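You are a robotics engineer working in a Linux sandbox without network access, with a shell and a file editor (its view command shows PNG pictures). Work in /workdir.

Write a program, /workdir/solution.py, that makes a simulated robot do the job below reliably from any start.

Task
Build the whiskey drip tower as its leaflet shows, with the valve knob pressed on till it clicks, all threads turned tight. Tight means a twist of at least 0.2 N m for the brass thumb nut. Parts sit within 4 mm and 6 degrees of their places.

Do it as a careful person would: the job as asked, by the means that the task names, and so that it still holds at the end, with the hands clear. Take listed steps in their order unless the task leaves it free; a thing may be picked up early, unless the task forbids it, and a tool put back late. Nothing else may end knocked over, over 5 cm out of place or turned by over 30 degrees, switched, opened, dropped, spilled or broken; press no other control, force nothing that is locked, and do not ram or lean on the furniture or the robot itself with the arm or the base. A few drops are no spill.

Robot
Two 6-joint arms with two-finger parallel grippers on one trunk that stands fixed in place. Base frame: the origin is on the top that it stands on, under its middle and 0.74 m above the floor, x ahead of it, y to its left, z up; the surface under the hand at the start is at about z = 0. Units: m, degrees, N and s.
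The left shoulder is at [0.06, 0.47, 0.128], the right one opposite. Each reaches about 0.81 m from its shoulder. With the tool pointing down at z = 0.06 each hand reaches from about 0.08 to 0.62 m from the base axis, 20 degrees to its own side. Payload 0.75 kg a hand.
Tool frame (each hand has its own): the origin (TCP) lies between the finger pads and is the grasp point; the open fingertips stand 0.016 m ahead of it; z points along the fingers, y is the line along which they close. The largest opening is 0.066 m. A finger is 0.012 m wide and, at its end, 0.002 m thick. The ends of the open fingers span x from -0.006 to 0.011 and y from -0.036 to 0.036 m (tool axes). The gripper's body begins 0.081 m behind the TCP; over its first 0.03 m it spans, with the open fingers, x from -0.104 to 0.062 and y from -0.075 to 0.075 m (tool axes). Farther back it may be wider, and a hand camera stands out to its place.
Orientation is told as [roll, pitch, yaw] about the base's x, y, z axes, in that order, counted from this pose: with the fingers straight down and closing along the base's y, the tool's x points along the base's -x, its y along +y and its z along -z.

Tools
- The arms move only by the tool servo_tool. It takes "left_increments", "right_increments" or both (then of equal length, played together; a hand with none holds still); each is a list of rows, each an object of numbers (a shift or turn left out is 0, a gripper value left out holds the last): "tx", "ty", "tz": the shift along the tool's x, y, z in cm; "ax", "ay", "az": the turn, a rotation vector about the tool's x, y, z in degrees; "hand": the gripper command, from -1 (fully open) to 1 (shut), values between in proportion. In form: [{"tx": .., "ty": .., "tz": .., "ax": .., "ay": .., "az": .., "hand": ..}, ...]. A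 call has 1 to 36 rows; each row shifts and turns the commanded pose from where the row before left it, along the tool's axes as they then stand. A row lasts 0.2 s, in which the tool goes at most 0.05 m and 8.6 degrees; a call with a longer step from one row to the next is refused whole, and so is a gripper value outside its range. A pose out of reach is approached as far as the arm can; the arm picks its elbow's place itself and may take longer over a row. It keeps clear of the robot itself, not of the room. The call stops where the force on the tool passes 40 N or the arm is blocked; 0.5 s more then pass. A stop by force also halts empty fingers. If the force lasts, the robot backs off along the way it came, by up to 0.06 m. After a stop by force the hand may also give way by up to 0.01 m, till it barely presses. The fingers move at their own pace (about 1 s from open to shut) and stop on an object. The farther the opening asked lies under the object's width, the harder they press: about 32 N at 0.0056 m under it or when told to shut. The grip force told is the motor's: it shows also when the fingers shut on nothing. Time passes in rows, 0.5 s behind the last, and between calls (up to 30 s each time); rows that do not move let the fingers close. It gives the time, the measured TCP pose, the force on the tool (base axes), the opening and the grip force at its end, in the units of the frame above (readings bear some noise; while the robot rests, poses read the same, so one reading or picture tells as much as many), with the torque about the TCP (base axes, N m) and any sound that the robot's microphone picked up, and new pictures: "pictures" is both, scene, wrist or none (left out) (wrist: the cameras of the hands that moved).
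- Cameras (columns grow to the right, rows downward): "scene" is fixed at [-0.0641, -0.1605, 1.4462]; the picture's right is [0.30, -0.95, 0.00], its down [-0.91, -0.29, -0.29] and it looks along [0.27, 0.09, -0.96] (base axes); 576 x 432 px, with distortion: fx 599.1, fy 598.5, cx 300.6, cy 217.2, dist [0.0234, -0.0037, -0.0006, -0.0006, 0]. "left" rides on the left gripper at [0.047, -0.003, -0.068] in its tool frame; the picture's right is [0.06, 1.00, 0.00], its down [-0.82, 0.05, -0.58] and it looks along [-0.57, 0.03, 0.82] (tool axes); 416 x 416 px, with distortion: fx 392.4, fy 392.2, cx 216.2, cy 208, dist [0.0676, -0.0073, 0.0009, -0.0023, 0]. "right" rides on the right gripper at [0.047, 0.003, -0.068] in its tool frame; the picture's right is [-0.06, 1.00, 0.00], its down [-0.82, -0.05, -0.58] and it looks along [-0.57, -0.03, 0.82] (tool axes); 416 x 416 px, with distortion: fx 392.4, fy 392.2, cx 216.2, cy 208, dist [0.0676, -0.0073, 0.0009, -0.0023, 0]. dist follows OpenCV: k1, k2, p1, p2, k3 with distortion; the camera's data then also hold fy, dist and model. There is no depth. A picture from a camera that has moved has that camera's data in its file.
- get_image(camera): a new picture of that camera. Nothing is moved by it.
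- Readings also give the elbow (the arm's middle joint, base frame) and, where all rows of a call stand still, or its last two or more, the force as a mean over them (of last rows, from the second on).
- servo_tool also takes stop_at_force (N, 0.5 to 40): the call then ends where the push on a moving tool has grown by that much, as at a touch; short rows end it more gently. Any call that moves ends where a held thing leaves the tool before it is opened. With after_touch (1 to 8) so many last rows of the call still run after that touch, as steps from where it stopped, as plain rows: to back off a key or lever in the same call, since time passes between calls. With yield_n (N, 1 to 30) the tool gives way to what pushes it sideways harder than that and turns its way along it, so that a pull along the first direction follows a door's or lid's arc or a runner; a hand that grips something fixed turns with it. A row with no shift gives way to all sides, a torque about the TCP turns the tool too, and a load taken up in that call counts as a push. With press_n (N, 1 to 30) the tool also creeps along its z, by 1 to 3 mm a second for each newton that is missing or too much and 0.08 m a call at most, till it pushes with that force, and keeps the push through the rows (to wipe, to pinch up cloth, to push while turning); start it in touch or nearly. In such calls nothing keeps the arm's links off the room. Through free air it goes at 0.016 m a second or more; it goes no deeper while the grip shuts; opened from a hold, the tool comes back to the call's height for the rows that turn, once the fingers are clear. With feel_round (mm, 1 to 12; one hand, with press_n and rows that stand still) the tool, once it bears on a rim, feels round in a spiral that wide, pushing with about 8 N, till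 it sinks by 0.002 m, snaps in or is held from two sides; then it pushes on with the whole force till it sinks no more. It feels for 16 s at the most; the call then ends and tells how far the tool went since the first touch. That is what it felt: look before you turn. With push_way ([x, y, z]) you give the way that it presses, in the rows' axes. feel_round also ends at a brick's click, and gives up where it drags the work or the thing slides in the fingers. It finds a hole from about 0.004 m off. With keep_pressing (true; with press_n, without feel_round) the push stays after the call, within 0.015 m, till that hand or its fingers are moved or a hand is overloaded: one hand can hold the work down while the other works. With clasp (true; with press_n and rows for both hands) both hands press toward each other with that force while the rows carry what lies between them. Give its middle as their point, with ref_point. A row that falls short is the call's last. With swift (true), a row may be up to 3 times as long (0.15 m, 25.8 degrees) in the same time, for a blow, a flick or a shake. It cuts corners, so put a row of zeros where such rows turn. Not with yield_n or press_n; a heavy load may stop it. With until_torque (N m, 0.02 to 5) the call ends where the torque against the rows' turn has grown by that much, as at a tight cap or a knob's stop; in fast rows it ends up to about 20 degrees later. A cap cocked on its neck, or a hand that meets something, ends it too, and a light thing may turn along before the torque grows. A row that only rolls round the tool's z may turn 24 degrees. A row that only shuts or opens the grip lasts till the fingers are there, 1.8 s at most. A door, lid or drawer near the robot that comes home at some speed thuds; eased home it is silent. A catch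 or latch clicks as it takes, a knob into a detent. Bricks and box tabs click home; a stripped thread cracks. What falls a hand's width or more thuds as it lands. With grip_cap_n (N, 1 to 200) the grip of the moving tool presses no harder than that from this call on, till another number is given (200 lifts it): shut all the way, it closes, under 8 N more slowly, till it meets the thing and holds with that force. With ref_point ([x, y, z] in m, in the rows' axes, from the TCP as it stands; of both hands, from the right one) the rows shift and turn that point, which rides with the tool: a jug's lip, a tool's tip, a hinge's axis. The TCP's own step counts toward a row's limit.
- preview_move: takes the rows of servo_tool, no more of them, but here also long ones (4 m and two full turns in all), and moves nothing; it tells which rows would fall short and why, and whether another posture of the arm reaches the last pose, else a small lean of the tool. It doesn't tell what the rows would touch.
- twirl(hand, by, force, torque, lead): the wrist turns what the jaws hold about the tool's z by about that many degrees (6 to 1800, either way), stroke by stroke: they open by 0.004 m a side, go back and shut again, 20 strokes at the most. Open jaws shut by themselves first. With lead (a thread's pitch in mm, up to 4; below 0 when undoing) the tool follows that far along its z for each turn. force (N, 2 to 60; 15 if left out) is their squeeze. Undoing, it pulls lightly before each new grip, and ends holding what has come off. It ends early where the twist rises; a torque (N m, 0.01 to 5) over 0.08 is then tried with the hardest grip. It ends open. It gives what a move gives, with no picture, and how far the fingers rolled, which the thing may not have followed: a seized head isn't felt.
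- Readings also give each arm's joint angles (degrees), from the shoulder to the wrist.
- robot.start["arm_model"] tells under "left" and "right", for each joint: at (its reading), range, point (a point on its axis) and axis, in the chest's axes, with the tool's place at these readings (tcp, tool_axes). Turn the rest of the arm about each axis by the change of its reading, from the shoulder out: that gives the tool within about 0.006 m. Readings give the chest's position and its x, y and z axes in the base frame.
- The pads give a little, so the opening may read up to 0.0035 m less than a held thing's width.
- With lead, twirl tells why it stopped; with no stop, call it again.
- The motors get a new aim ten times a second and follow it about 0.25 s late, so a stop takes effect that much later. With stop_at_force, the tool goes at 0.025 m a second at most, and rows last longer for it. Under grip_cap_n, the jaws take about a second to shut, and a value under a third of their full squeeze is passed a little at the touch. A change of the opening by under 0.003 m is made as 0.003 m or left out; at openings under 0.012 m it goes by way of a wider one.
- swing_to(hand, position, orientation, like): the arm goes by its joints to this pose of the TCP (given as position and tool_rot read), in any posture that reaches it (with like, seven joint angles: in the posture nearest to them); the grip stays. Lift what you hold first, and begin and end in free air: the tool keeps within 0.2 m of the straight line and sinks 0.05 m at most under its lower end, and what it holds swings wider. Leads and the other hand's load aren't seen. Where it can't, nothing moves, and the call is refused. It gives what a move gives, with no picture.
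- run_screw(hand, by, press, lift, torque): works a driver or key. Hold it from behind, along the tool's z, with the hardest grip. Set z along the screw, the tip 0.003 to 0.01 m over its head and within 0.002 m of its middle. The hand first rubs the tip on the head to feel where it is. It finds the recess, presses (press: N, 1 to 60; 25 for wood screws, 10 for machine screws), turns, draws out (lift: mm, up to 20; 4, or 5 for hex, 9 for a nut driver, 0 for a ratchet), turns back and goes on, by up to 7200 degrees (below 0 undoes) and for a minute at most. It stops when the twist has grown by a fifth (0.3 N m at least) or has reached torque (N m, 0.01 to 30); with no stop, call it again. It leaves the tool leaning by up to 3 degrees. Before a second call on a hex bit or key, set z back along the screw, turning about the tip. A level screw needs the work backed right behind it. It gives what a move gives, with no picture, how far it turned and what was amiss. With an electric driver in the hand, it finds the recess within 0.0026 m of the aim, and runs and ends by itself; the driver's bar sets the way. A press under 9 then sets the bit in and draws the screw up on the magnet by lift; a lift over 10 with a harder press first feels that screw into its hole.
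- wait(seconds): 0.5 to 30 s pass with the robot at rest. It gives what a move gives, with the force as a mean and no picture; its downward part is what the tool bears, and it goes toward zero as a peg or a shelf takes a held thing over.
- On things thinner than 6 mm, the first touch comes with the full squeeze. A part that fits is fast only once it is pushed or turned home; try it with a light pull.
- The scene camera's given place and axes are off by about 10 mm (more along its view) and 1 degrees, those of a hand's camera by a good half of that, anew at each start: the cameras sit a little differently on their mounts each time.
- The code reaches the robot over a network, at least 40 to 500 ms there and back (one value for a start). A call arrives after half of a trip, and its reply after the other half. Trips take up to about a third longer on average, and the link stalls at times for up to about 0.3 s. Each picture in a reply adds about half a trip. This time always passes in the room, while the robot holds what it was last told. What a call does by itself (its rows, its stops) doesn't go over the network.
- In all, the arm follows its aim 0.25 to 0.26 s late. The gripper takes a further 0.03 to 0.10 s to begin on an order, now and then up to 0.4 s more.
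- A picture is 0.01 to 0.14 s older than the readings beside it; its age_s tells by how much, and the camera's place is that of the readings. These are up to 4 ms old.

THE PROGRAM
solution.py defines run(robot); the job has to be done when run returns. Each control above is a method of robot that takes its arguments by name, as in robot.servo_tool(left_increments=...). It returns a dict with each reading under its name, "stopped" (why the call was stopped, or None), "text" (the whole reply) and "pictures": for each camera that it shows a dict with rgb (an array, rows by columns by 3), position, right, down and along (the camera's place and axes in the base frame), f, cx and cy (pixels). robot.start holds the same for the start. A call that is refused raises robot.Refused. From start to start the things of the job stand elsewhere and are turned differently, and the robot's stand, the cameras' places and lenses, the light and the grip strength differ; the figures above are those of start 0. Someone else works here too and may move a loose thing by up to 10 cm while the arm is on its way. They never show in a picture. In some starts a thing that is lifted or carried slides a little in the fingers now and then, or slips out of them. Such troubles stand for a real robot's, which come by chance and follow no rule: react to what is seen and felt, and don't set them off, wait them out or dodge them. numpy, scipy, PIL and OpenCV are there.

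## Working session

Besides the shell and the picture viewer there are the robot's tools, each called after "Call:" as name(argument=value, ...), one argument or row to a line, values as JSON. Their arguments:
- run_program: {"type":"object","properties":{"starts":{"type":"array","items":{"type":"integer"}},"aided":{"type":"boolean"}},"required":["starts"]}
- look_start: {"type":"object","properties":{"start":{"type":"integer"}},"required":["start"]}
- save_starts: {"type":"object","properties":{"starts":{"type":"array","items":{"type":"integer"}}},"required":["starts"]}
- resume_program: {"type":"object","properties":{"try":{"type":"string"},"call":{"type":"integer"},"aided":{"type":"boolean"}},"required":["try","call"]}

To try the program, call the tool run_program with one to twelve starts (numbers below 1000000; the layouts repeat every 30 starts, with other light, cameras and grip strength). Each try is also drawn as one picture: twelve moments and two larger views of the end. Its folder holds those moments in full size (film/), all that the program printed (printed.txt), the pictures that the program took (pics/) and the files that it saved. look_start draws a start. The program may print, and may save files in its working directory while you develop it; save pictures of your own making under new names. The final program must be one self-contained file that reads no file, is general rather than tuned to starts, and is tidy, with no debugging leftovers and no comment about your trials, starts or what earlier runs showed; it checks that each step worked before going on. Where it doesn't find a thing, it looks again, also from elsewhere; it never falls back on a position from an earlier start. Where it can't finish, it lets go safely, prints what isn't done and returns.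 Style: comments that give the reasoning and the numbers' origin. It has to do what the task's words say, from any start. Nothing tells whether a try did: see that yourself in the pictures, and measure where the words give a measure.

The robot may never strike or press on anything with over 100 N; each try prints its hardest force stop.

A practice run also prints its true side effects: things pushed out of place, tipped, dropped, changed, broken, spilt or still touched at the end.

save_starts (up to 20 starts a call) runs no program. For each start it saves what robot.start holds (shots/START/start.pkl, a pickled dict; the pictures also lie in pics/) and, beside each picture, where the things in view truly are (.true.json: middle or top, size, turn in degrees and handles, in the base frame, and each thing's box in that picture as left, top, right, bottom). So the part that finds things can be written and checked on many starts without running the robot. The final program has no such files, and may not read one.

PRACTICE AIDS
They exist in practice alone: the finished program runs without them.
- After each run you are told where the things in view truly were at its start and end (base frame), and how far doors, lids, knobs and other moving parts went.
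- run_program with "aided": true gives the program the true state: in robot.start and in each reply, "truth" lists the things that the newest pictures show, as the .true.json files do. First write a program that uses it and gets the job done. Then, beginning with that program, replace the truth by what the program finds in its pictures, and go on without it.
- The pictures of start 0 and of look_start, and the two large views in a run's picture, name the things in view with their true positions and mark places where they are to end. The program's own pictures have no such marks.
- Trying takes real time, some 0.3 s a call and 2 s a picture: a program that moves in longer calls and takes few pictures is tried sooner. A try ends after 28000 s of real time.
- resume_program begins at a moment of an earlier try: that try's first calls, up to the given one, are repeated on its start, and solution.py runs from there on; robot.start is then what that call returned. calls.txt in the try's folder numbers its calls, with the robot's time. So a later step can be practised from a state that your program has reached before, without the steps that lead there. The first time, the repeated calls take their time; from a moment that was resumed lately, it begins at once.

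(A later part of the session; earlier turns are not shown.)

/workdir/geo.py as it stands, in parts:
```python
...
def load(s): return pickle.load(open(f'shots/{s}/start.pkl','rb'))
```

```bash
cd /workdir && cat src/j_find.py src/k_survey.py
```

```text
# ---------------------------------------------------------------- finding parts

TILE = 0.03
TILE_SHIFTS = np.array([(x, y, 0) for x in range(-5, 5) for y in range(-5, 5)]) * TILE / 10
TRAY_TOP, DECK_REST = 0.008, 0.02
BENCH_LOW, BENCH_HIGH = np.array([-0.01, -0.56]), np.array([0.74, 0.59])


@functools.cache
def outlines(shape, count=72):
    """A fixed number of edge points and directions, as seen from 0, 10, ... 180 degrees off the shape's axis."""
    found = []
    for angle in np.arange(19) * 10 * DEG * shape.round:
        points, ways, direct = shape.edges(shape.middle + 0.3 * turn(1, angle + 0.01)[:, 2])
        chosen = np.flatnonzero(direct)[np.linspace(0, direct.sum() - 1, count).astype(int)]
        found.append((points[chosen] - shape.middle, ways[chosen]))
    return np.array(found)


@functools.cache
def rests(shape, tilts):
    """Rotations in which a shape may lie, so close that its rim is within 4 mm of one; and its middle's height."""
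    if not shape.round:
        rotations = np.tile(turn(2, np.arange(0, 360, 4) * DEG), (2, 1, 1))
        return rotations, np.repeat([DECK_REST - TRAY_TOP / 2, 0], 90) + shape.middle[2]
    arm = math.hypot(shape.radius / 2, shape.height / 2)
    rotations = np.concatenate([turn(2, np.linspace(0, 2 * math.pi, 1 + int(arm * math.sin(tilt * DEG) / 0.0013),
                                                    endpoint=False)) @ turn(1, tilt * DEG) for tilt in tilts])
    return rotations, -((shape.skin - shape.middle) @ rotations[:, 2].T).min(0)


def views_of(views, point, count):
    """The views that show most of the room around a point, from ways as unlike as can be."""
    around = point + 0.025 * np.vstack([np.eye(3), -np.eye(3), np.zeros(3)])
    worth = np.array([view.clear_at(view.project(around)).mean() / length(view.eye - point) for view in views])
    ways = unit(np.array([view.eye for view in views]) - point)
    chosen, apart = [], np.full(len(views), 0.6)
    while len(chosen) < count and (worth * apart).max() > 0.1:
        chosen.append(np.argmax(worth * apart))
        apart = np.minimum(apart, length(ways - ways[chosen[-1]]))
    return [views[i] for i in chosen]


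def tile_scores(shape, tilts, centre, views):
    """How well each way of lying, at each spot of a tile, matches the edges in the views."""
    rotations, heights = rests(shape, tilts)
    middles = centre + heights[:, None] * UP
    total, seen = 0, 60
    for view in views:
        sight = (unit(view.eye - middles)[:, None] @ rotations)[:, 0]
        facing = rotations @ turn(2, np.arctan2(sight[:, 1], sight[:, 0]) * shape.round)
        edges = outlines(shape)[np.round(np.arccos(np.clip(sight[:, 2], -1, 1)) / (10 * DEG)).astype(int)]
        points, ways = np.moveaxis(edges @ np.swapaxes(facing, 1, 2)[:, None], 1, 0)
        pixels = view.project(points + middles[:, None])
        along = view.project(points + middles[:, None] + MM * ways) - pixels
        kind = np.round(np.arctan2(along[..., 1], along[..., 0]) * 8 / math.pi).astype(int) % 8
        maps, clear = view.edge_maps, view.clear_at(pixels)
        column, row = np.moveaxis(np.round(pixels / 2).astype(int) + MAP_RIM, -1, 0)
        spots = np.where(clear, (kind * maps.shape[1] + row) * maps.shape[2] + column, 0)
        shifts = np.round((view.project(middles[0] + TILE_SHIFTS) - view.project(middles[0])) / 2).astype(int)
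        total = total + maps.take(spots[..., None] + shifts @ (1, maps.shape[2]), mode="clip").sum(1, np.int16)
        seen = seen + clear.sum(1)
    return total / (100.0 * seen[:, None])


def right_shade(shape, pose, views):
    """Whether what lies at a pose has the shape's brightness and redness."""
    inner = carry(pose, shape.middle + 0.7 * (shape.skin - shape.middle))
    colours = []
    for view in views:
        pixels = view.project(inner)
        pixels = pixels[view.clear_at(pixels)]
        if len(pixels):
            colours.append(sample(view.soft, pixels[None])[0] - view.wood)
    if not colours:
        return False
    red, green, blue = np.vstack(colours).T
    shade = np.array([np.median(red + green + blue) / 3, np.median(red - blue)])
    return bool(((shade > shape.shade[0]) & (shade < shape.shade[1])).all())


def overlap(first, second):
    """Whether two things (with a shape and a pose) could not both be where they are said to be."""
    return any((distances(carry(a.pose, a.shape.middle + 0.7 * (a.shape.skin - a.shape.middle)),
                          b.shape.solids(b.pose)) < 0).mean() > 0.15 for a, b in ((first, second), (second, first)))


def sightings(shape, tilts, tiles, views, known, count):
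    """Fitted guesses at the places that look most like a shape; `tiles` are (centre, views)."""
    rotations, heights = rests(shape, tilts)
    matches = []
    for centre, near in tiles:
        # A deck is slow to try in all its turns, so only where the dark wood is.
        if shape.round or right_shade(shape, frame(centre + 0.01 * UP), near):
            scores = tile_scores(shape, tilts, centre, near)
            rest, shift = np.unravel_index(scores.argmax(), scores.shape)
            middle = centre + TILE_SHIFTS[shift] + heights[rest] * UP
            matches.append((scores.max(), frame(middle, rotations[rest]) @ frame(-shape.middle), near))
    guesses = []
    for score, pose, near in sorted(matches, key=lambda match: -match[0])[:60]:
        guess = Guess(shape, pose, 4 * MM, 8 * DEG if shape.round else (1 * DEG, 1 * DEG, 3 * DEG))
        middle = carry(pose, shape.middle)
        if len(guesses) == count or score < 0.2:
            break
        if (all(length(middle - carry(other.pose, shape.middle)) > 0.015 for other in guesses)
                and right_shade(shape, pose, near) and not any(overlap(guess, part) for part in known)):
            guesses += fit([guess], views_of(views, middle, 6), (3, 1.5, 0.8))
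            guess.score = (guess.score + score) / 2
    return guesses


def settled(shape, pose):
    """A part that is the same from both ends is taken as top up, and one that is all but upright as upright."""
    if shape in (SHORT, LONG, NUT) and pose[2, 2] < 0:
        pose = pose @ frame(2 * shape.middle, turn(0, math.pi))
    if tilt_of(pose) < 2.5 * DEG + 0.6 * MM / max(shape.radius, shape.height / 2):
        middle = carry(pose, shape.middle)
        pose = frame(middle, upright_to(pose[:3, 2]).T) @ frame(-middle) @ pose
    return pose


def find_parts(shapes, views, room, low=BENCH_LOW, high=BENCH_HIGH):
    """Looks for the shapes on a piece of the table: upright first, then leaning, lying or overturned."""
    centres = np.array([(x, y, TRAY_TOP / 2) for x in np.arange(low[0], high[0], TILE)
                        for y in np.arange(low[1], high[1], TILE)])
    centres = centres[distances(centres + 0.01 * UP, room.fixed[1:]) > 0]
    known = [part for part in room.parts if part.shape is not TRAY and all(part is not arm.load for arm in room.arms)]
    for part in known:
        if not part.shape.round and part.pose[2, 3] < 2 * DECK_REST:
            local = carry(inverse(part.pose), centres)[:, :2]
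            over = ((local > part.shape.plate[0, :2]) & (local < part.shape.plate[1, :2])).all(1)
            centres[over, 2] = part.pose[2, 3] + part.shape.plate[1, 2]
    tiles = [(centre, views_of(views, centre + 0.025 * UP, 5)) for centre in centres]
    tiles = [tile for tile in tiles if len(tile[1]) > 1]
    missing, found, guesses = list(shapes), [], []
    # A fair match is taken only once no other way of lying has given a good one.
    for tilts, enough in (((0, 13), 0.5), ((26, 40, 55, 68, 90), 0.5), ((180,), 0.39)):
        guesses += [guess for shape in dict.fromkeys(missing) if shape.round or not tilts[0]
                    for guess in sightings(shape, tilts, tiles, views, known + found, missing.count(shape) + 3)]
        for guess in sorted(guesses, key=lambda guess: -guess.score):
            if (guess.shape in missing and guess.score > enough
                    and not any(overlap(guess, part) for part in known + found)):
                missing.remove(guess.shape)
                found.append(Part(guess.shape, settled(guess.shape, guess.pose)))
                say('   found', guess.shape.name, guess.pose[:3, 3] / MM, 'tilt %.0f score %.2f' % (tilt_of(guess.pose) / DEG, guess.score)) #D
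    return found


def find_foot(views, slab):
    """The foot's pose, from the slab's outline; of its four turns only one has the rods in their places."""
    half, pitch = 0.2, 1.5 * MM
    hits, looks = np.sum([granite_in(view, slab, half, pitch) for view in views], 0)
    granite = cv2.morphologyEx((hits > 0.5 * looks).astype(np.uint8), cv2.MORPH_CLOSE, np.ones((7, 7)))
    granite = cv2.morphologyEx(granite, cv2.MORPH_OPEN, cv2.getStructuringElement(cv2.MORPH_ELLIPSE, (31, 31)))
    outlines_found = cv2.findContours(granite, cv2.RETR_EXTERNAL, cv2.CHAIN_APPROX_NONE)[0]
    if not outlines_found:
        raise Trouble("the foot's slab does not show")
    middle, _, angle = cv2.minAreaRect(max(outlines_found, key=cv2.contourArea))
    middle = np.r_[slab[:2] - half + pitch * np.array(middle), 0]
    turns = [fit([Guess(FOOT, frame(middle, turn(2, (angle + more) * DEG)) @ frame(-FOOT.plate.mean(0) * (1, 1, 0)),
                        (5 * MM, 5 * MM, 0.1 * MM), (0.05 * DEG, 0.05 * DEG, 3 * DEG))], views[::3], (5, 3, 1.5))[0]
             for more in (0, 90, 180, 270)]
    best = max(turns, key=lambda guess: guess.score)
    best = fit([Guess(FOOT, best.pose, (2 * MM, 2 * MM, 0.01 * MM), (0.01 * DEG, 0.01 * DEG, DEG))], views,
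               (3, 1.5, 0.8))[0]
    if best.score < 0.55:
        raise Trouble("the foot does not look as it should")
    return Part(FOOT, best.pose)


def find_leaflet(views):
    """Obstacles for the leaflet, a pale A3 sheet that leans back by 30 degrees, its stand and the wall behind."""
    centre, half, pitch = np.array([0.55, 0.0]), 0.45, 3 * MM
    hits = looks = 0
    for view in views:
        top, seen = view.from_above(centre, 0, half, pitch)
        top = np.log(top.astype(np.float32) + 20) - view.wood
        hits, looks = hits + (seen & (top[..., 0] - top[..., 2] < -0.2) & (top.mean(-1) > 0.05)), looks + seen
    pale = (hits / np.maximum(looks, 1)).astype(np.float32)
    # Its lower edge: pale for a strip behind it, not so before it and beside it.
    pattern = np.full((160, 16), -1.0, np.float32)
    pattern[10:150, 6:] = 1
    match = cv2.filter2D(pale, -1, pattern, anchor=(6, 80))[:, :int((0.66 - centre[0] + half) / pitch)]
    row, column = np.unravel_index(match.argmax(), match.shape)
    corner = frame((*(centre - half + pitch * np.array([column, row])), 0))
    return [block(corner @ frame(rotation=turn(1, 30 * DEG)), (-0.006, -0.218, -0.02), (0.06, 0.218, 0.305)),
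            block(corner, (0.05, -0.218, 0), (0.3, 0.218, 0.08)), block(corner, (0.195, -1, -1), (1, 1, 2))]


def find_trays(views, parts):
    """The decks lie side by side at the far end of one tray; the valve rod stands at the far end of the other."""
    decks = [part.pose for part in parts if part.shape is DECK]
    poses = [frame((part.pose[0, 3] - 0.103, part.pose[1, 3], 0)) for part in parts if part.shape is HOLDER]
    if len(decks) == 2:
        poses.append(frame((decks[0][:3, 3] + decks[1][:3, 3]) / 2 * (1, 1, 0), decks[0][:3, :3]) @ frame((0, -0.057, 0)))
    return [Part(TRAY, fit([Guess(TRAY, pose, (6 * MM, 6 * MM, 0.01 * MM), (0.01 * DEG, 0.01 * DEG, 2 * DEG))],
                           views, (0, 3, 1.5))[0].pose) for pose in poses]


# ---------------------------------------------------------------- getting to know the bench

ROD_TIP = 0.25
TALLEST_LOOSE = 0.125       # a long spacer on its tray, and a little more


class Bench:
    """The arms, what they know of the bench, and how they look at it."""

    def __init__(self, robot):
        self.link = Link(robot)
        self.arms = [Arm(self.link, name) for name in ("left", "right")]
        self.room = Room(self.arms)
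        self.foot = None

    def other(self, arm):
        return self.arms[arm is self.arms[0]]

    def nearer_arm(self, point):
        return self.arms[int(point[1] < 0)]

    def park(self, arm):
        """High over the arm's own end of the table, out of the other one's way."""
        home = arm.joints_for(frame((0.33, -0.41 * arm.side, 0.33), leaning(math.pi, -10 * DEG)))
        if abs(arm.joints - home).max() > 4 * DEG:
            self.room.travel(arm, home)

    def rise(self, arm):
        """The hands start lower than the rods' tips, so they go straight up, leaning as far as the reach asks."""
        start = arm.tool
        outward = unit((start[:3, 3] - arm.shoulder) * (1, 1, 0))
        for lean in range(0, 60, 8):
            goal = frame((*start[:2, 3], 0.32), nudge(np.r_[0, 0, 0, np.cross(outward, UP) * lean * DEG])[:3, :3]
                         @ start[:3, :3])
            if arm.in_range(arm.straight(goal), 3 * DEG).all() and arm.in_range(arm.joints_for(goal)):
                arm.glide(goal)
                return
        raise Trouble("the %s hand cannot rise" % arm.name)

    def look_at(self, arm, target, ranges, elevations, prefer=None, **options):
        """A picture of `target` from the handiest free posture; `prefer` adds a cost to (postures, ways of looking)."""
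        postures, sights = self.room.viewpoints(arm, np.asarray(target, float), ranges, elevations, **options)
        cost = 0.25 * abs(postures - arm.joints).max(1) + 0.1 * abs(postures[:, 3])
        if prefer:
            cost += prefer(postures, sights)
        for best in np.argsort(cost)[:4]:
            try:
                self.room.travel(arm, postures[best])
            except NoWay:
                continue
            return arm.look()
        return None

    def overview(self, arm, spots):
        """Pictures from about 0.38 m up, as nearly straight down on each spot as the arm can get."""
        views = [self.look_at(arm, (x, y, 0.1), (0.28, 0.33), (85, 72, 60, 48), without=self.room.parts,
                              prefer=lambda _, sights: 1.5 * sights[:, 2]) for x, y in spots]
        return [view for view in views if view]

    def find_slab(self):
        """The slab's middle, to a few centimetres, since the cameras are not calibrated yet."""
        centre, half, pitch = np.array([0.38, 0.0]), 0.45, 1.5 * MM
        hits = looks = 0
        for y in (0.04, 0.26):
            for arm in self.arms:
                for view in self.overview(arm, [(x, -y * arm.side) for x in (0.44, 0.26)]):
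                    granite, seen = granite_in(view, centre, half, pitch)
                    hits, looks = hits + granite.astype(np.float32), looks + seen.astype(np.float32)
                self.park(arm)
            share = cv2.blur(hits / np.maximum(looks, 1), (100, 100))
            if share.max() > 0.5:
                rows, columns = np.nonzero(share > 0.9 * share.max())
                return np.r_[centre - half + pitch * np.array([columns.mean(), rows.mean()]), SLAB_TOP]
        raise Trouble("the foot is nowhere to be seen")

    def slab_views(self, arm, slab, count=7):
        """Views with the joints as unlike as can be, and the slab off the middle, which tells range from scale."""
        postures = np.vstack([self.room.viewpoints(arm, slab + 0.06 * turn(2, angle)[:, 0], (0.32, 0.42), (50, 68))[0]
                              for angle in np.arange(4) * math.pi / 2])
        chosen = [postures[np.argmin(length(postures - arm.joints))]]
        while len(chosen) < count:
            apart = length((postures[:, None] - np.array(chosen)) * (2, 2, 2, 1, 1, 0.7)).min(1)
            chosen.append(postures[np.argmax(apart)])
        views = []
        for joints in sorted(chosen, key=lambda joints: joints[5]):
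            try:
                self.room.travel(arm, joints)
            except NoWay:
                continue
            views.append(arm.look())
        return views

    def sweep(self, arm, shift=0.0):
        """Pictures of the arm's whole half of the table."""
        return self.overview(arm, [(x + shift, (shift - y) * arm.side) for row, y in enumerate((0.46, 0.33, 0.2, 0.06))
                                   for x in (0.14, 0.3, 0.45, 0.59)[::1 if row % 2 else -1]])

    def survey(self):
        """Calibrates both arms and finds the foot, the furniture and the parts."""
        here, room = np.eye(4), self.room
        for arm in self.arms:
            self.rise(arm)
        room.unseen = [block(here, (0.1, -0.3, 0), (0.8, 0.3, ROD_TIP + 0.01))]
        for arm in self.arms:
            self.park(arm)
        slab = self.find_slab()
        room.unseen = [block(here, (0.0, -0.38, 0), (0.8, 0.38, TALLEST_LOOSE)),
                       block(here, (0.15, -0.6, 0), (0.8, 0.6, TALLEST_LOOSE)),
                       block(here, (0.55, -0.32, 0), (0.8, 0.28, ROD_TIP + 0.02)), drum(frame(slab), 0.12, 0, ROD_TIP)]
        views = []
        for arm in self.arms:
            views += self.sweep(arm) + self.slab_views(arm, slab)
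            self.park(arm)
        for more in (10, 13, 0):
            near = [view for view in views if view.clear_at(view.project(slab))]
            used, left_over = calibrate(near, slab)
            say('calibrate', len(near), len(used), left_over / MM) #D
            if left_over < 0.25 * MM and all(sum(view.arm is arm for view in used) >= 5 for arm in self.arms):
                break
            if not more:
                raise Trouble("the cameras could not be calibrated")
            for arm in self.arms:
                views += self.slab_views(arm, slab, more)
                self.park(arm)
        for view in views:
            if view not in used:
                view.place()
        for view in views: vdump(view) #D
        self.foot = find_foot(near, slab)
        self.foot.fitted = True
        room.parts.append(self.foot)
        leaflet = find_leaflet(views)
        room.fixed[1:2] = leaflet[::-1]
        self.take_in(find_parts(KIT, views, room))
        room.parts += find_trays(views, room.parts)
        room.unseen = []
        say('foot', self.foot.pose[:3, 3] / MM, yaw_of(self.foot.pose) / DEG, 'trays', [(p.pose[:2, 3] / MM, round(yaw_of(p.pose) / DEG)) for p in room.parts if p.shape is TRAY], 'parts', len(room.parts)) #D

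    def take_in(self, parts):
        for part in parts:
            if part.shape is HELD_VALVE:
                self.room.parts += [Part(HOLDER, part.pose), Part(VALVE, part.pose @ frame((0, 0, 3 * MM)))]
            else:
                self.room.parts.append(part)

    def search(self, shape, around=None):
        """Looks for a part that was moved, dropped or overlooked: first around a point, then all over the table."""
        shapes = [shape]
        if shape is VALVE and all(part.shape is not HOLDER for part in self.room.parts):
            shapes = [HELD_VALVE]
        free = [arm for arm in self.arms if not arm.load]
        found, views = [], []
        try:
            if around is not None:
                self.room.unseen = [drum(frame(around * (1, 1, 0)), 0.14, 0, shape.height + DECK_REST)]
                for arm in sorted(free, key=lambda arm: length(arm.shoulder - around)):
                    views += self.overview(arm, [around[:2] + 0.07 * turn(2, angle)[:2, 0]
                                                 for angle in np.arange(5) * 72 * DEG])
                    self.park(arm)
                    found = find_parts(shapes, views, self.room, around[:2] - 0.15, around[:2] + 0.16)
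                    if found:
                        return self.take_in(found)
            self.room.unseen = [block(np.eye(4), (0.15, -0.6, 0), (0.8, 0.6, TALLEST_LOOSE))]
            for shift in (-0.03, 0.035):
                for arm in free:
                    views += self.sweep(arm, shift)
                    self.park(arm)
                found = find_parts(shapes, views, self.room)
                if found:
                    return self.take_in(found)
        finally:
            self.room.unseen = []
        raise Trouble("the %s is nowhere to be seen" % shape.name)
```

```bash
cd /workdir && cat src/m_plan.py src/p_job.py dev.py e9.py
```

```text
# ---------------------------------------------------------------- choosing a grasp

class Grasp:
    """A way to hold a part: the pads close on `width` at `point` (part's axes, mm), `ahead` of the TCP."""

    def __init__(self, point, heading, lean, width, ahead, cost, play):
        self.tool = frame(np.array(point) * MM, leaning(heading * DEG, lean * DEG)) @ frame((0, 0, -ahead * MM))
        self.width, self.lean, self.cost = width * MM, lean, cost
        self.opening = min(OPEN, self.width + play * MM)


def grasps(*grips, steepest=80, plays=(15,)):
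    """Grasps at all leans for grips given as (point, heading, width, ahead, cost); the fingers open `plays` wider."""
    leans = [side * lean for lean in (8, 16, 24, 31, 38, 44, 50, 57, 64, 72, 80) for side in (1, -1) if lean <= steepest]
    return [Grasp(point, heading, lean, width, ahead, cost + ((abs(lean) - 45) / 35) ** 2 + (15 - play) / 6, play)
            for point, heading, width, ahead, cost in grips for lean in leans for play in plays]


def across(width, height, ahead, cost=0.0):
    return (0, 0, height), 0, width, ahead, cost


# Squat parts go between the very fingertips, whose lowest corner is then about 8 mm under the given height.
# A deck is taken by the web between its big hole and an edge.
GRASPS = {
    FLASK: grasps(across(29.6, 63, 10), across(56, 24, 9, 1)),
    SHORT: grasps(across(16, 76, 6), across(16, 62, 6, 0.2), across(16, 46, 6, 0.6)),
    LONG: grasps(across(16, 96, 6), across(16, 80, 6), across(16, 62, 6, 0.2), across(16, 46, 6, 0.6)),
    DECK: grasps(*[(point, heading + back, width, 13, 0) for back in (0, 180) for point, heading, width in (
        ((0, -39.3, 7), 0, 29.4), ((0, 46.8, 7), 0, 44.4), ((46.3, 0, 7), 90, 43.4), ((-46.3, 0, 7), 90, 43.4))],
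        steepest=50),
    JAR: grasps(across(58, 61, 9), across(58, 48, 8, 0.2)),
    FILTER: grasps(across(12, 69, 9), across(12, 58, 8, 0.3)),
    BASKET: grasps(across(49.4, 49.5, 11)),
    SPREADER: grasps(across(24, 13.5, 12), plays=(15, 8)),
    NUT: grasps(across(25.6, 10.5, 11), across(25.6, 15, 12, 1.5), plays=(15, 8)),
    TANK: grasps(across(58, 72, 9), across(58, 58, 8, 0.2)),
    VALVE: grasps(across(12, 77, 10)),
    LID: grasps(across(58, 16.5, 12)),
    KNOB: grasps(across(22, 10.5, 11), across(22, 15, 12, 1.5), plays=(15, 8)),
}
SPINS = turn_pose(np.arange(0, 360, 10) * DEG)


def tools_at(pose, shape, choices):
    """Tool poses (grasps x turns) for a part at a pose; a round part may be taken from any side."""
    spins = SPINS if shape.round else SPINS[:1]
    return pose @ spins @ np.array([grasp.tool for grasp in choices])[:, None]


def course_cost(room, arm, courses, openings, without, cost=None):
    """The worst crowding over several stacks of tool poses (grasps x turns), skipping what is ruled out already."""
    joints = [arm.joints_for(tools) for tools in courses]
    cost = np.zeros(joints[0].shape[:-1]) if cost is None else cost.copy()
    for before, after in zip(joints[:1] + joints, joints):
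        cost[~arm.in_range(after) | (abs(after - before).max(-1) > 70 * DEG)] = np.inf
    for postures in joints:
        for opening in np.unique(openings):
            left = np.isfinite(cost) & (openings == opening)[:, None]
            if left.any():
                cost[left] = np.maximum(cost[left], room.crowding(arm, postures[left], opening, without))
    return cost


class Place:
    """Where a load is put: its pose, how far over that it first meets something, and how far it is left to fall."""

    def __init__(self, pose, entry=0.0, fall=0.0, final=False):
        self.pose, self.entry, self.fall, self.final = pose, entry, fall, final


class Plan:
    def __init__(self, cost=np.inf, part=None, arm=None, grasp=None, place=None):
        self.cost, self.part, self.arm, self.grasp, self.place = cost, part, arm, grasp, place


def cheapest(plans):
    return min(plans, key=lambda plan: plan.cost, default=Plan())


LIFT = 0.04         # takes a part out of a stand or holder, and over the small parts around it
RUN_IN = 0.045      # the straight last piece of the way to a grasp


class Planner(Bench):
    def pick_costs(self, arm, part, pose, choices):
        tools = tools_at(pose, part.shape, choices)
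        courses = [tools, tools @ frame((0, 0, -0.02)), tools @ frame((0, 0, -RUN_IN))]
        openings = np.array([grasp.opening for grasp in choices])
        cost = course_cost(self.room, arm, courses, openings, [part])
        courses = [tools, raised(tools, LIFT / 2), raised(tools, LIFT)]
        return tools, course_cost(self.room, arm, courses, openings, [part], cost)

    def place_costs(self, arm, part, place, choices):
        tools = tools_at(place.pose, part.shape, choices)
        widths = np.array([grasp.width for grasp in choices])
        cost = course_cost(self.room, arm, [raised(tools, place.fall)], np.minimum(widths + 8 * MM, OPEN), [part])
        top = place.entry + 0.026
        heights = np.linspace(place.fall, top, 2 + int((top - place.fall) / 0.015))
        return tools, course_cost(self.room, arm, [raised(tools, height) for height in heights], widths, [part], cost)

    def free_places(self, part, count=7):
        """Roomy spots, well apart, where a part can be put down for a while; a pointed one goes into a ring stand."""
        others = [each for each in self.room.parts if each is not part and not each.astray]
        places = []
        if part.shape in (JAR, TANK):
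            places = [Place(raised(stand.pose, 1 * MM), 0.022) for stand in others if stand.shape is STAND and all(
                length((each.middle - stand.middle)[:2]) > 0.057 for each in others if each.shape.round and each is not stand)]
        spots = np.array([(x, y, 0) for x in np.arange(0.1, 0.6, 0.02) for y in np.arange(-0.45, 0.46, 0.02)])
        trays = [block(tray.pose, (-0.15, -0.15, -1), (0.15, 0.15, 1)) for tray in others if tray.shape is TRAY]
        off_trays = distances(spots, trays)
        spots[off_trays < 0, 2] = TRAY_TOP
        solids = self.room.fixed[1:] + [solid for each in others if each.shape is not TRAY
                                        for solid in each.shape.solids(each.pose)]
        room = distances(spots + np.array([0.012, 0.06])[:, None, None] * UP, solids).min(0) - part.shape.radius
        worth = np.minimum(room, 0.07) - 0.05 * length(spots - (0.28, 0, 0))
        worth[(room < 0.015) | ((off_trays > -0.6 * part.shape.radius) & (off_trays < part.shape.radius + 0.012))] = -1
        while len(places) < count and worth.max() > -1:
            spot = spots[worth.argmax()]
            worth[length(spots - spot) < 0.1] = -1
            yaws = [0] if part.shape.round else yaw_of(self.foot.pose) + np.arange(4) * math.pi / 2
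            places += [Place(frame(spot, turn(2, yaw))) for yaw in yaws]
        return places

    def plan_with(self, part, place, picks, endings):
        choices = GRASPS[part.shape]
        costs = {arm: picks[arm] + endings[arm] + [grasp.cost for grasp in choices] for arm in self.arms}
        return cheapest(Plan(cost.min(), part, arm, choices[cost.argmin()], place) for arm, cost in costs.items())

    def choose(self, step):
        """The best first move toward a step: to the seat, or to a spot from which the part can be taken better."""
        loose = [part for part in self.room.parts if part.shape is step.shape and not part.fitted]
        choices = GRASPS[step.shape]

        def picks(part, pose):
            return {arm: self.pick_costs(arm, part, pose, choices)[1].min(1) for arm in self.arms}

        def endings(place):
            return {arm: self.place_costs(arm, loose[0], place, choices)[1].min(1) for arm in self.arms}

        starts, spots, best = {part: picks(part, part.pose) for part in loose}, None, Plan()
        # Letting a part slide down the last piece counts against a plan, as does putting it down in between.
        for fall, penalty in ((0, 0), (0.012, 2), (0.03, 5), (0.06, 9), (0.1, 14)):
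            if fall > step.entry - 0.01 and fall or best.cost < penalty + 2:
                break
            seat = Place(self.seat_of(step), step.entry, fall, final=True)
            ending = {arm: cost + penalty for arm, cost in endings(seat).items()}
            best = cheapest([best] + [self.plan_with(part, seat, starts[part], ending) for part in loose])
            if best.cost > min(cost.min() for cost in ending.values()) + 4:
                spots = spots or [(spot, picks(loose[0], spot.pose), endings(spot)) for spot in self.free_places(loose[0])]
                for spot, again, setting in spots:
                    onward = self.plan_with(loose[0], seat, again, ending).cost + 1
                    best = cheapest([best] + [self.plan_with(part, spot, starts[part], {
                        arm: cost + onward for arm, cost in setting.items()}) for part in loose])
        if not np.isfinite(best.cost):
            raise NoWay("no grasp suits the %s" % step.shape.name)
        return best

    def seat_of(self, step):
        return self.foot.pose @ frame(step.spot)

    def best_tool(self, arm, place):
        """The tool's pose and its cost with the load, as it is held, at a place."""
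        held = copy.copy(arm.grasp)
        held.tool = inverse(arm.hold)
        tools, cost = self.place_costs(arm, arm.load, place, [held])
        return tools[0, cost.argmin()], cost.min()


# ---------------------------------------------------------------- the job

STEPS = ([Step(FLASK, FOOT, (0, 0), 18, 24)] + [Step(SHORT, FOOT, rod, 18, 250) for rod in ROD_PLACES]
         + [Step(DECK, FOOT, (0, 0), 106, 250), Step(JAR, DECK, (0, 0), 92, 114), Step(FILTER, JAR, (0, 0), 118, 162),
            Step(BASKET, FILTER, (0, 0), 122, 196), Step(SPREADER, FILTER, (0, 0), 178, 196)]
         + [Step(LONG, FOOT, rod, 114, 250) for rod in ROD_PLACES] + [Step(DECK, FOOT, (0, 0), 222, 250)]
         + [Step(NUT, FOOT, rod, 230, 250) for rod in ROD_PLACES]
         + [Step(TANK, DECK, (0, 0), 208, 230), Step(VALVE, TANK, (0, 0), 225, 290), Step(LID, VALVE, (0, 0), 283, 316),
            Step(KNOB, VALVE, (0, 0), 306, 316)])


class Builder(Fitter):
    def empty_hands(self):
        """After a trouble: puts down what is still held, and takes both hands away."""
        self.link.call("wait", seconds=1)
        for arm in sorted(self.arms, key=lambda arm: arm.load is not None):
            arm.stay()
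            if arm.holding:
                load = arm.tool @ arm.hold
                if length((load[:3, 3] - self.foot.pose[:3, 3])[:2]) < 0.075 and load[2, 3] < ROD_TIP + 0.01:
                    arm.glide(raised(arm.tool, min(ROD_TIP + 0.015 - load[2, 3], self.step.spot[2] + self.step.entry + 0.015 - load[2, 3])))
                self.put_down(arm, min(self.free_places(arm.load), key=lambda place: self.best_tool(arm, place)[1]))
            elif arm.load:
                arm.load.pose, arm.load.astray = arm.tool @ arm.hold, True
                arm.load = None
                arm.grip(min(OPEN, arm.grasp.width + 0.008))
            if arm.tool[2, 3] < 0.15 or self.room.gaps(arm, arm.joints) < 0.01:
                self.withdraw(arm)
            self.park(arm)

    def attempt(self, step):
        for part in [part for part in self.room.parts if part.astray]:
            if part.shape is step.shape and length((part.pose[:3, 3] - self.seat_of(step)[:3, 3])[:2]) < 0.03:
                arm = self.nearer_arm(part.middle)
                self.find_tower(arm)
                if self.inspect(step, part, arm):
                    return
            self.room.parts.remove(part)
            self.search(part.shape, part.middle)
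        if all(part.fitted for part in self.room.parts if part.shape is step.shape):
            self.search(step.shape)
        for _ in range(3):
            for arm in self.arms:
                self.park(arm)
            plan = self.choose(step)
            say('  plan', plan.arm.name, 'lean', plan.grasp.lean, 'w', plan.grasp.width / MM, 'cost %.1f' % plan.cost, 'fall', plan.place.fall, 'from', plan.part.pose[:3, 3] / MM, '' if plan.place.final else ('RELAY', plan.place.pose[:3, 3] / MM)) #D
            self.pick(plan)
            if plan.place.final:
                return self.install(plan.arm, step, plan.place)
            self.put_down(plan.arm, plan.place)
        raise Trouble("the %s cannot be taken as it has to be" % step.shape.name)

    def install(self, arm, step, place):
        seat = self.thread(arm, step, place)
        self.lower(arm, seat, place.fall)
        part = self.let_go(arm)
        part.pose = seat
        if not self.inspect(step, part, arm, [arm.look()]):
            part.astray = True
            raise Trouble("the %s is not on its seat" % part.shape.name)

    def carry_out(self, step):
        self.step = step
        say('STEP', STEPS.index(step), step.shape.name, 't=%.0f' % self.link.reading['t']) #D
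        for tries in range(7):
            try:
                if tries:
                    self.empty_hands()
                return self.attempt(step)
            except Trouble as trouble:
                print("%s: %s" % (step.shape.name, trouble))
                say('  TROUBLE', trouble) #D
                keep(self, 'trouble', k=STEPS.index(step)) #D
        raise Trouble("the %s could not be fitted" % step.shape.name)
import pickle,sys,time,os,glob
_f=open('log.txt','w')
def say(*a): print(*a,file=_f,flush=True)
np.set_printoptions(precision=2,suppress=True,linewidth=220)
def extra(r): return ' | '.join(l for l in r['text'].split('\n') if not l.startswith(('t:','left','right','chest')))[:400]
def note(r):
    if r.get('stopped') or extra(r): say('      !! t=%.0f'%r['t'],r.get('stopped') or '',extra(r))
T0=time.time();VIEWS=[];_n=[0]
def vplain(v): return dict({k:x for k,x in v.__dict__.items() if k in('focal','centre','size','rgb','joints','opening','tool','pose')},name=v.arm.name,told=v.arm.told_mount,cal=(v.arm.offset,v.arm.base,v.arm.mount))
def vdump(v,tag=''): VIEWS.append((v,tag))
def vsave():
    if VIEWS: pickle.dump([dict(vplain(v),tag=t) for v,t in VIEWS],open('views.pkl','wb'))
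def shot(tag,views,guesses,point=None):
    _n[0]+=1;ims=[];os.makedirs('dbg',exist_ok=True)
    for v in views:
        im=cv2.resize(v.rgb[...,::-1],None,fx=2,fy=2,interpolation=cv2.INTER_CUBIC)
        for g,col in zip(guesses,((0,255,0),(255,0,255),(255,255,0))):
            p,_,d=g.shape.edges(carry(inverse(g.pose),v.eye));p=carry(g.pose,p[d])
            if g.focus: p=p[length(p-g.focus[0])<g.focus[1]]
            uv=v.project(p)
            for x,y in uv[v.clear_at(uv)]: cv2.circle(im,(int(2*x+1),int(2*y+1)),1,col,-1)
        c=np.clip(2*v.project(carry(guesses[0].pose,guesses[0].shape.middle) if point is None else point),250,582)
        ims.append(cv2.getRectSubPix(im,(500,500),tuple(map(float,c))))
    if ims: cv2.imwrite('dbg/%03d_%s.jpg'%(_n[0],tag),np.hstack(ims))
    say('      [%d]'%_n[0])
    pickle.dump(([vplain(v) for v in views],[(g.shape.name,g.pose) for g in guesses]),open('dbg/%03d.pkl'%_n[0],'wb'))
SHAPES={s.name:s for s in globals().values() if isinstance(s,Shape)}
class _P(pickle.Pickler):
    def persistent_id(self,o): return o.name if isinstance(o,Shape) else 'LINK' if isinstance(o,Link) else None
def keep(b,tag,**extra):
    t=b.link.reading['t'];_P(open('ck_%s_%.1f.pkl'%(tag,t),'wb')).dump((b,extra));tag=='hover' or say('== keep',tag,t,'cpu %.0f real %.0f'%(time.process_time(),time.time()-T0))
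def restore(robot):
    link=Link(robot);s=os.getcwd().split('_start')[-1]
    class U(pickle.Unpickler):
        def persistent_load(self,k): return link if k=='LINK' else SHAPES[k]
        def find_class(self,m,n): return globals()[n] if n in globals() and m.startswith('<') else super().find_class(m,n)
    f=sorted(glob.glob('../*_start%s/ck_*_%.1f.pkl'%(s,robot.start['t'])))
    if f:
        say('restore',f[-1]);b,x=U(open(f[-1],'rb')).load()
        for a in b.arms: a.__dict__.setdefault('trim',np.zeros(6))
        return b,x
def run(robot):
    import types
    m=sys.modules.setdefault(__name__,types.ModuleType(__name__));m.__dict__.update({k:v for k,v in globals().items() if isinstance(v,type)})
    try: run1(robot)
    except Exception:
        import traceback;say(traceback.format_exc())
    vsave()
def run1(robot):
    r=restore(robot) if robot.start['t'] else None
    if r: b,x=r;k0=x['k']+1
    else:
        b=Builder(robot);b.survey();vsave();VIEWS.clear();k0=0;keep(b,'done',k=-1)
    for k in range(k0,LAST):
        b.carry_out(STEPS[k]);keep(b,'done%d'%k,k=k)
LAST=13
```

```bash
cd /workdir && cat src/n_act.py
```

```text
# ---------------------------------------------------------------- taking and fitting parts

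HOVER = 12 * MM     # how far over the first possible touch a part is lined up


class Step:
    """Where a part goes: on or into `onto`, at `spot` (mm, the foot's axes), first meeting it with its underside at
    the height `entry`."""

    def __init__(self, shape, onto, spot, height, entry):
        self.shape, self.onto = shape, onto
        self.spot, self.entry = np.array([*spot, height]) * MM, (entry - height) * MM


def seen_well(guess):
    """A shape that is not there finds about a tenth of its edges; glass shows about half of them when it is."""
    return guess.score > (0.24 if guess.shape.glassy else 0.33)


class Fitter(Planner):
    def hiding(self, *shown):
        """What may stand between a camera and the given parts."""
        solids = [solid for part in self.room.parts
                  if part not in shown and not (part.shape.glassy or part.astray or part.shape is TRAY)
                  and all(part is not arm.load for arm in self.arms) for solid in part.shape.solids(part.pose)]
        return solids + [solid for arm in self.arms if arm.load for solid in arm_solids(arm, arm.joints)[:6]]

    def watch(self, arm, point, without, ranges=(0.13, 0.18, 0.24), elevations=(8, 20, 35, 50)):
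        """Two close pictures of a point, from ways as nearly level and as nearly square to each other as can be."""
        without = without + [part for part in self.room.parts if part.shape.glassy]
        postures, sights = self.room.viewpoints(arm, point, ranges, elevations, 0.015, without)
        eyes = (arm.tool_at(postures) @ arm.mount)[:, :3, 3]
        level = unit(sights * (1, 1, 0))
        cost = 1.5 * sights[:, 2] ** 2 + 5 * length(eyes - point) + 0.1 * abs(postures[:, 3])
        alike = 3 * (level @ level.T) ** 2 + 0.15 * abs(postures[:, None] - postures).max(-1, initial=0)
        ahead = (cost + alike).min(1, initial=np.inf)
        views = []
        for _ in range(min(6, len(postures))):
            best = np.argmin(cost + ahead + 0.15 * abs(postures - arm.joints).max(1))
            cost[best] = np.inf
            try:
                self.room.travel(arm, postures[best])
            except NoWay:
                continue
            views.append(arm.look())
            ahead = alike[best]
            if len(views) == 2:
                break
        return views

    def find_tower(self, arm):
        """Finds the foot again, with all that stands on it, in case it has been pushed."""
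        views = self.watch(arm, carry(self.foot.pose, (0, 0, 0.06)), self.room.parts, (0.3, 0.36), (35, 50))
        guess = fit([Guess(FOOT, self.foot.pose, (4 * MM, 4 * MM, 0.01 * MM), (0.01 * DEG, 0.01 * DEG, 2 * DEG),
                           hiding=self.hiding(self.foot))], views, (0, 5, 3, 1.5, 0.8))[0]
        say('   tower', (guess.pose[:3, 3] - self.foot.pose[:3, 3]) / MM, 'yaw %.2f score %.2f' % (wrap(yaw_of(guess.pose) - yaw_of(self.foot.pose)) / DEG, guess.score)) #D
        shot('tower', views, [guess]) #D
        if seen_well(guess):
            moved = guess.pose @ inverse(self.foot.pose)
            for part in self.room.parts:
                if part.fitted:
                    part.pose = moved @ part.pose

    def refit(self, part, views, shift):
        """Takes a part's pose from pictures; it has to show in the newest one."""
        hiding = self.hiding(part)
        guess = fit([Guess(part.shape, part.pose, shift, 5 * DEG, hiding=hiding)], views)[0]
        newest = fit([Guess(part.shape, guess.pose, 0.7 * MM, DEG, hiding=hiding)], views[-1:], (1.2, 0.8))[0]
        say('   refit', (guess.pose[:3, 3] - part.pose[:3, 3]) / MM, 'z %.1f' % (guess.pose[2, 3] / MM), 'tilt %.1f' % (tilt_of(guess.pose) / DEG), 'score %.2f %.2f' % (guess.score, newest.score)) #D
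        shot('refit', views, [guess]) #D
        if not seen_well(newest):
            part.astray = True
            raise Trouble("the %s is not where it was" % part.shape.name)
        part.pose = settled(part.shape, guess.pose)

    def pick(self, plan):
        arm, part, grasp = plan.arm, plan.part, plan.grasp

        def best_tool():
            tools, cost = self.pick_costs(arm, part, part.pose, [grasp])
            if not np.isfinite(cost.min()):
                raise NoWay("the grasp chosen does not suit the %s as it lies" % part.shape.name)
            return tools[0, cost.argmin()]

        # The first look is from some 45 degrees off the one that the hand will have just before it takes the part.
        sight = (best_tool() @ arm.mount)[:3, 2]
        arm.grip(OPEN)
        first = self.look_at(arm, part.middle, (0.18, 0.24) if part.shape.round else (0.26, 0.32), (40, 55, 75),
                             without=[part], prefer=lambda _, sights: 3 * (sights @ sight - 0.7) ** 2)
        views = [first] if first else []
        if views:
            self.refit(part, views, 2 * MM)
        relative = inverse(part.pose) @ best_tool()
        arm.grip(grasp.opening)
        self.room.travel(arm, arm.joints_for(part.pose @ relative @ frame((0, 0, -RUN_IN))))
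        self.refit(part, views + [arm.look()], 2 * MM)
        tool = part.pose @ relative
        arm.arrive(tool @ frame((0, 0, -0.028)), tool[:3, 2])
        # From here until it is in the hand, a trouble may well have pushed the part.
        part.astray = True
        arm.go_on(tool, stop_at_force=25)
        if length(arm.tool[:3, 3] - tool[:3, 3]) > 3.5 * MM:
            arm.arrive(tool, tool[:3, 2], 1.2 * MM)
        arm.grip(0)
        say('   gripped %.1f' % (arm.width / MM), arm.link.reading[arm.name + '_grip_force'], (arm.tool[:3, 3] - tool[:3, 3]) / MM) #D
        # The pads bring the part to their middle, and square to them.
        middle = carry(inverse(relative), (0, 0, 0.01))
        slide = (carry(inverse(arm.tool) @ part.pose, middle) - carry(inverse(relative), middle)) * (1, 0, 1)
        arm.load, arm.grasp, arm.hold = part, grasp, frame(slide) @ inverse(relative)
        part.astray = False
        if not arm.holding:
            raise Trouble("the fingers did not close on the %s as they should" % part.shape.name)
        if part.shape is DECK and 0.015 < part.pose[2, 3] < 0.025:
            self.room.fixed.append(block(part.pose, DECK.plate[0] - 0.02 * UP, DECK.plate[1] - 0.012 * UP))
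        arm.glide(raised(arm.tool, LIFT))

    def in_hand(self, arm):
        """Finds how the load sits; it may slide along the pads and swing about their axis."""
        view = arm.look()
        grip = carry(view.tool, (0, 0, 0.01))
        guess = Guess(arm.load.shape, view.tool @ arm.hold, (3 * MM, 0.8 * MM, 3 * MM), (DEG, 5 * DEG, DEG),
                      view.tool[:3, :3], focus=(grip, 1))
        fit([guess], [view], (0, 6, 3, 1.5, 0.8))
        change = inverse(view.tool) @ guess.pose @ inverse(arm.hold)
        say('   in hand', carry(change, (0, 0, 0.01)) / MM - (0, 0, 10), rotation_vector(change[:3, :3]) / DEG, 'score %.2f' % guess.score) #D
        shot('hand', [view], [guess], grip) #D
        if not arm.holding:
            raise Trouble("the %s has left the hand" % arm.load.shape.name)
        if guess.score > 0.2:
            arm.hold = inverse(view.tool) @ guess.pose

    def tool_over(self, arm, seat, near):
        """The tool's pose with its load at `seat`; a round load is turned so that the tool stands about as in `near`."""
        if arm.load.shape.round:
            wanted = (inverse(seat) @ near)[:3, 1]
            got = inverse(arm.hold)[:3, 1]
            seat = seat @ turn_pose(math.atan2(wanted[1], wanted[0]) - math.atan2(got[1], got[0]))
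        return seat @ inverse(arm.hold)

    def bring(self, arm, place):
        """Carries the load to above a place; gives the tool's pose with it there."""
        for last in (False, True):
            near, cost = self.best_tool(arm, place)
            if not np.isfinite(cost):
                raise NoWay("the %s cannot be put there as it is held" % arm.load.shape.name)
            above = raised(near, place.entry + 0.026)
            if not last or length(above[:3, 3] - arm.tool[:3, 3]) > 0.02:
                self.room.travel(arm, arm.joints_for(above))
            if not last:
                self.in_hand(arm)
        return near

    def measure(self, arm, step):
        """Finds the load and what it goes onto in the same pictures; gives the seat as this arm finds it."""
        onto = [part for part in self.room.parts if part.shape is step.onto and part.fitted][-1]
        load, other = arm.load, self.other(arm)
        for last in (False, True):
            seat = self.seat_of(step)
            point = seat[:3, 3] + step.entry * UP
            others = self.watch(other, point + 0.008 * UP, [load], (0.13, 0.18, 0.24) if load.shape.round else (0.22, 0.28))
            own = arm.look()
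            held = Guess(load.shape, own.tool @ arm.hold, 1.5 * MM, 2 * DEG, hiding=self.hiding(load))
            cover = [] if load.shape.glassy else load.shape.solids(held.pose)
            target = Guess(onto.shape, onto.pose, (1.5 * MM, 1.5 * MM, 0.8 * MM), (0.2 * DEG, 0.2 * DEG, 0.5 * DEG),
                           hiding=self.hiding(onto) + cover, focus=(point, 0.045 if load.shape.round else 0.1))
            fit([held, target], [own] + others, slack=[0] + [2 * MM] * len(others))
            found = target.pose @ inverse(onto.pose) @ seat
            shift = carry(found, step.entry * UP) - point
            say('   measure: load-entry', (held.pose[:3, 3] - point - shift) / MM, 'tilt', held.pose[:2, 2] / DEG, 'seat moved', shift / MM, 'scores %.2f %.2f' % (held.score, target.score), [round(yaw_of(v.pose[:, [2, 0, 1]]) / DEG) for v in [own] + others], '' if load.shape.round else 'yaw %.2f' % (wrap(yaw_of(held.pose) - yaw_of(found)) / DEG)) #D
            shot('measure', fit.views, [held, target], point) #D
            if seen_well(held):
                arm.hold = inverse(own.tool) @ held.pose
            if last or seen_well(target) and length(shift[:2]) < 2.8 * MM:
                break
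            self.find_tower(other)
        self.park(other)
        # What it goes onto may lean a little, but the load is offered upright.
        return frame(point + shift - step.entry * UP, turn(2, yaw_of(found))) if seen_well(target) else seat

    def height_over(self, arm, seat):
        return (arm.tool @ arm.hold)[2, 3] - seat[2, 3]

    def thread(self, arm, step, place):
        """Lines the load up over its place and starts it on; gives the seat as this arm finds it."""
        near, seat = self.bring(arm, place), place.pose
        started = step.entry - min(step.entry, 8 * MM)
        for _ in range(3):
            arm.arrive(raised(self.tool_over(arm, seat, near), step.entry + HOVER), -UP, 1.5 * MM)
            seat = self.measure(arm, step)
            goal = self.tool_over(arm, seat, near)
            arm.arrive(raised(goal, step.entry + 4 * MM), -UP)
            keep(self, 'hover', arm=arm, goal=goal, seat=seat, k=STEPS.index(step), place=place) #D
            arm.go_on(raised(goal, started), 0.003)
            for force, options in ((3, {}), (6, {"feel_round": 3}), (0, None)):
                if self.height_over(arm, seat) < started + 3 * MM:
                    return seat
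                if force:
                    arm.press(-UP, force, **options)
            arm.glide(raised(arm.tool, 0.025))
            self.in_hand(arm)
        raise Trouble("the %s does not go on" % step.shape.name)

    def lower(self, arm, seat, fall):
        """Takes a started load down to `fall` over its seat, in pieces, so that a jam is noticed before it is forced."""
        jams = 0
        while (left := self.height_over(arm, seat) - fall) > 3 * MM or not fall:
            if left > 5 * MM:
                arm.go_on(raised(arm.goal, -min(left - 2 * MM, 0.018)))
                if self.height_over(arm, seat) - fall < left - min(left - 2 * MM, 0.018) / 3:
                    continue
            if fall and left <= 5 * MM:
                break
            arm.press(-UP, 3, 2 if left > 0.02 else 4)
            if self.height_over(arm, seat) - fall < 2.5 * MM:
                break
            if self.height_over(arm, seat) - fall > left - 5 * MM:
                self.in_hand(arm)
                if self.height_over(arm, seat) - fall < 2.5 * MM:
                    break
                jams += 1
                if jams > 2:
                    break
                arm.press(-UP, 6, feel_round=2 + jams)
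        say('   lowered to %.1f' % ((self.height_over(arm, seat) - fall) / MM)) #D

    def withdraw(self, arm, distance=0.04):
        """Takes an empty hand straight away from what is between or next to its fingers."""
        tool = arm.tool
        ways = [-tool[:3, 2], UP, unit(UP - tool[:3, 2]), -unit(tool[:3, 2] * (1, 1, 0))]
        goals = [frame(distance * way) @ tool for way in ways]
        gaps = [self.room.gaps(arm, arm.joints_for(between(tool, goal, 8))) for goal in goals]
        worth = [gap.min() + 0.1 * gap.mean() for gap in gaps]
        if max(worth) > -0.5:
            arm.glide(goals[np.argmax(worth)], 0.012)

    def let_go(self, arm):
        part = arm.load
        part.pose = arm.tool @ arm.hold
        arm.grip(min(OPEN, arm.grasp.width + 0.008))
        arm.load = None
        self.withdraw(arm)
        return part

    def put_down(self, arm, place):
        near = self.bring(arm, place)
        goal = self.tool_over(arm, place.pose, near)
        arm.arrive(raised(goal, place.entry + 6 * MM), -UP, 1.2 * MM)
        arm.go_on(raised(goal, 1 * MM))
        arm.press(-UP, 2)
        part = self.let_go(arm)
        self.refit(part, [arm.look()], 2 * MM)

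    def inspect(self, step, part, arm, views=()):
        """Whether pictures show a part on its seat, to 3 mm and 4 degrees; if so it counts as fitted."""
        seat, views = self.seat_of(step), list(views)
        for more in (False, True) if views else (True,):
            if more:
                views += self.watch(arm, carry(seat, part.shape.height * UP), [part], (0.16, 0.22, 0.28), (20, 35, 55))
            guess = fit([Guess(part.shape, seat, 1.5 * MM, 2 * DEG, hiding=self.hiding(part))], views)[0]
            off = carry(guess.pose, part.shape.middle) - carry(seat, part.shape.middle)
            say('   inspect', off / MM, 'tilt %.1f score %.2f' % (tilt_of(guess.pose) / DEG, guess.score)) #D
            shot('inspect', views, [guess]) #D
            if seen_well(guess) and length(off) < 3 * MM and tilt_of(guess.pose) < 4 * DEG:
                part.pose, part.fitted, part.astray = seat, True, False
                return True
        return False
```

```bash
cd /workdir && ls v | head -100; ls runs; python3 - <<'E'
import json,glob
f=sorted(glob.glob('shots/6/**/*scene*.true.json',recursive=True)+glob.glob('shots/6/*.true.json'))
print(f)
d=json.load(open(f[0]))
for t in (d if isinstance(d,list) else d.get('things',d)): print(t)
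E
```

```text
a.png
b.png
002_start1
004_start9
005_start9
006_start9
007_start21
007_start39
007_start9
008_start9
009_start1
010_start1
011_start1
012_start0
013_start17
013_start7
014_start13
014_start20
014_start22
014_start26
014_start6
014_start7
015_start13
016_start7
017_start7
018_start7
019_start7
020_start7
021_start17
021_start22
021_start6
021_start7
022_start6
022_start7
['shots/6/pics/000_scene.true.json']
{'name': 'tower foot', 'centre': [0.411, 0.016, 0.125], 'size': [0.18, 0.16, 0.25], 'yaw': -77.0, 'tilt': 0, 'foot_top_z': [0.0, 0.25], 'box': [253, 130, 335, 230]}
{'name': 'catch flask', 'centre': [0.2, 0.033, 0.034], 'size': [0.056, 0.056, 0.068], 'yaw': 88.0, 'tilt': 0, 'foot_top_z': [0.0, 0.068], 'box': [241, 250, 265, 276]}
{'name': 'short copper spacer', 'centre': [0.269, 0.194, 0.052], 'size': [0.016, 0.016, 0.088], 'yaw': -90.0, 'tilt': 0, 'foot_top_z': [0.008, 0.096], 'box': [199, 200, 211, 218]}
{'name': 'long black spacer', 'centre': [0.319, 0.219, 0.062], 'size': [0.016, 0.016, 0.108], 'yaw': -90.0, 'tilt': 0, 'foot_top_z': [0.008, 0.116], 'box': [198, 175, 211, 198]}
{'name': 'short copper spacer', 'centre': [0.269, 0.244, 0.052], 'size': [0.016, 0.016, 0.088], 'yaw': -90.0, 'tilt': 0, 'foot_top_z': [0.008, 0.096], 'box': [180, 191, 194, 211]}
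{'name': 'long black spacer', 'centre': [0.319, 0.269, 0.062], 'size': [0.016, 0.016, 0.108], 'yaw': -90.0, 'tilt': 0, 'foot_top_z': [0.008, 0.116], 'box': [180, 167, 194, 191]}
{'name': 'short copper spacer', 'centre': [0.269, 0.294, 0.052], 'size': [0.016, 0.016, 0.088], 'yaw': -90.0, 'tilt': 0, 'foot_top_z': [0.008, 0.096], 'box': [162, 184, 176, 204]}
{'name': 'long black spacer', 'centre': [0.319, 0.319, 0.062], 'size': [0.016, 0.016, 0.108], 'yaw': -90.0, 'tilt': 0, 'foot_top_z': [0.008, 0.116], 'box': [161, 160, 177, 184]}
{'name': 'walnut tower deck', 'centre': [0.451, 0.386, 0.024], 'size': [0.136, 0.123, 0.008], 'yaw': -90.0, 'tilt': 0, 'foot_top_z': [0.02, 0.028], 'box': [144, 100, 205, 132]}
{'name': 'walnut tower deck', 'centre': [0.451, 0.234, 0.024], 'size': [0.136, 0.123, 0.008], 'yaw': -90.0, 'tilt': 0, 'foot_top_z': [0.02, 0.028], 'box': [214, 122, 259, 176]}
{'name': 'clear spice jar', 'centre': [0.297, -0.439, 0.035], 'size': [0.058, 0.058, 0.07], 'yaw': -88.0, 'tilt': 0, 'foot_top_z': [0.0, 0.07], 'box': [437, 287, 465, 313]}
{'name': 'stem filter', 'centre': [0.553, -0.272, 0.045], 'size': [0.05, 0.05, 0.078], 'yaw': -108.0, 'tilt': 19, 'foot_top_z': [-0.002, 0.092], 'box': [408, 172, 428, 201]}
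{'name': 'spice basket', 'centre': [0.259, -0.065, 0.028], 'size': [0.05, 0.05, 0.056], 'yaw': 50.0, 'tilt': 0, 'foot_top_z': [0.0, 0.056], 'box': [288, 243, 309, 269]}
{'name': 'drip spreader', 'centre': [0.286, -0.309, 0.016], 'size': [0.054, 0.054, 0.016], 'yaw': -42.0, 'tilt': 0, 'foot_top_z': [0.008, 0.024], 'box': [384, 279, 398, 299]}
{'name': 'amber whiskey tank', 'centre': [0.502, -0.335, 0.037], 'size': [0.058, 0.058, 0.082], 'yaw': -155.0, 'tilt': 90, 'foot_top_z': [0.001, 0.073], 'box': [421, 200, 457, 224]}
{'name': 'valve rod', 'centre': [0.49, -0.27, 0.057], 'size': [0.012, 0.012, 0.091], 'yaw': -90.0, 'tilt': 0, 'foot_top_z': [0.011, 0.102], 'box': [408, 195, 417, 211]}
```

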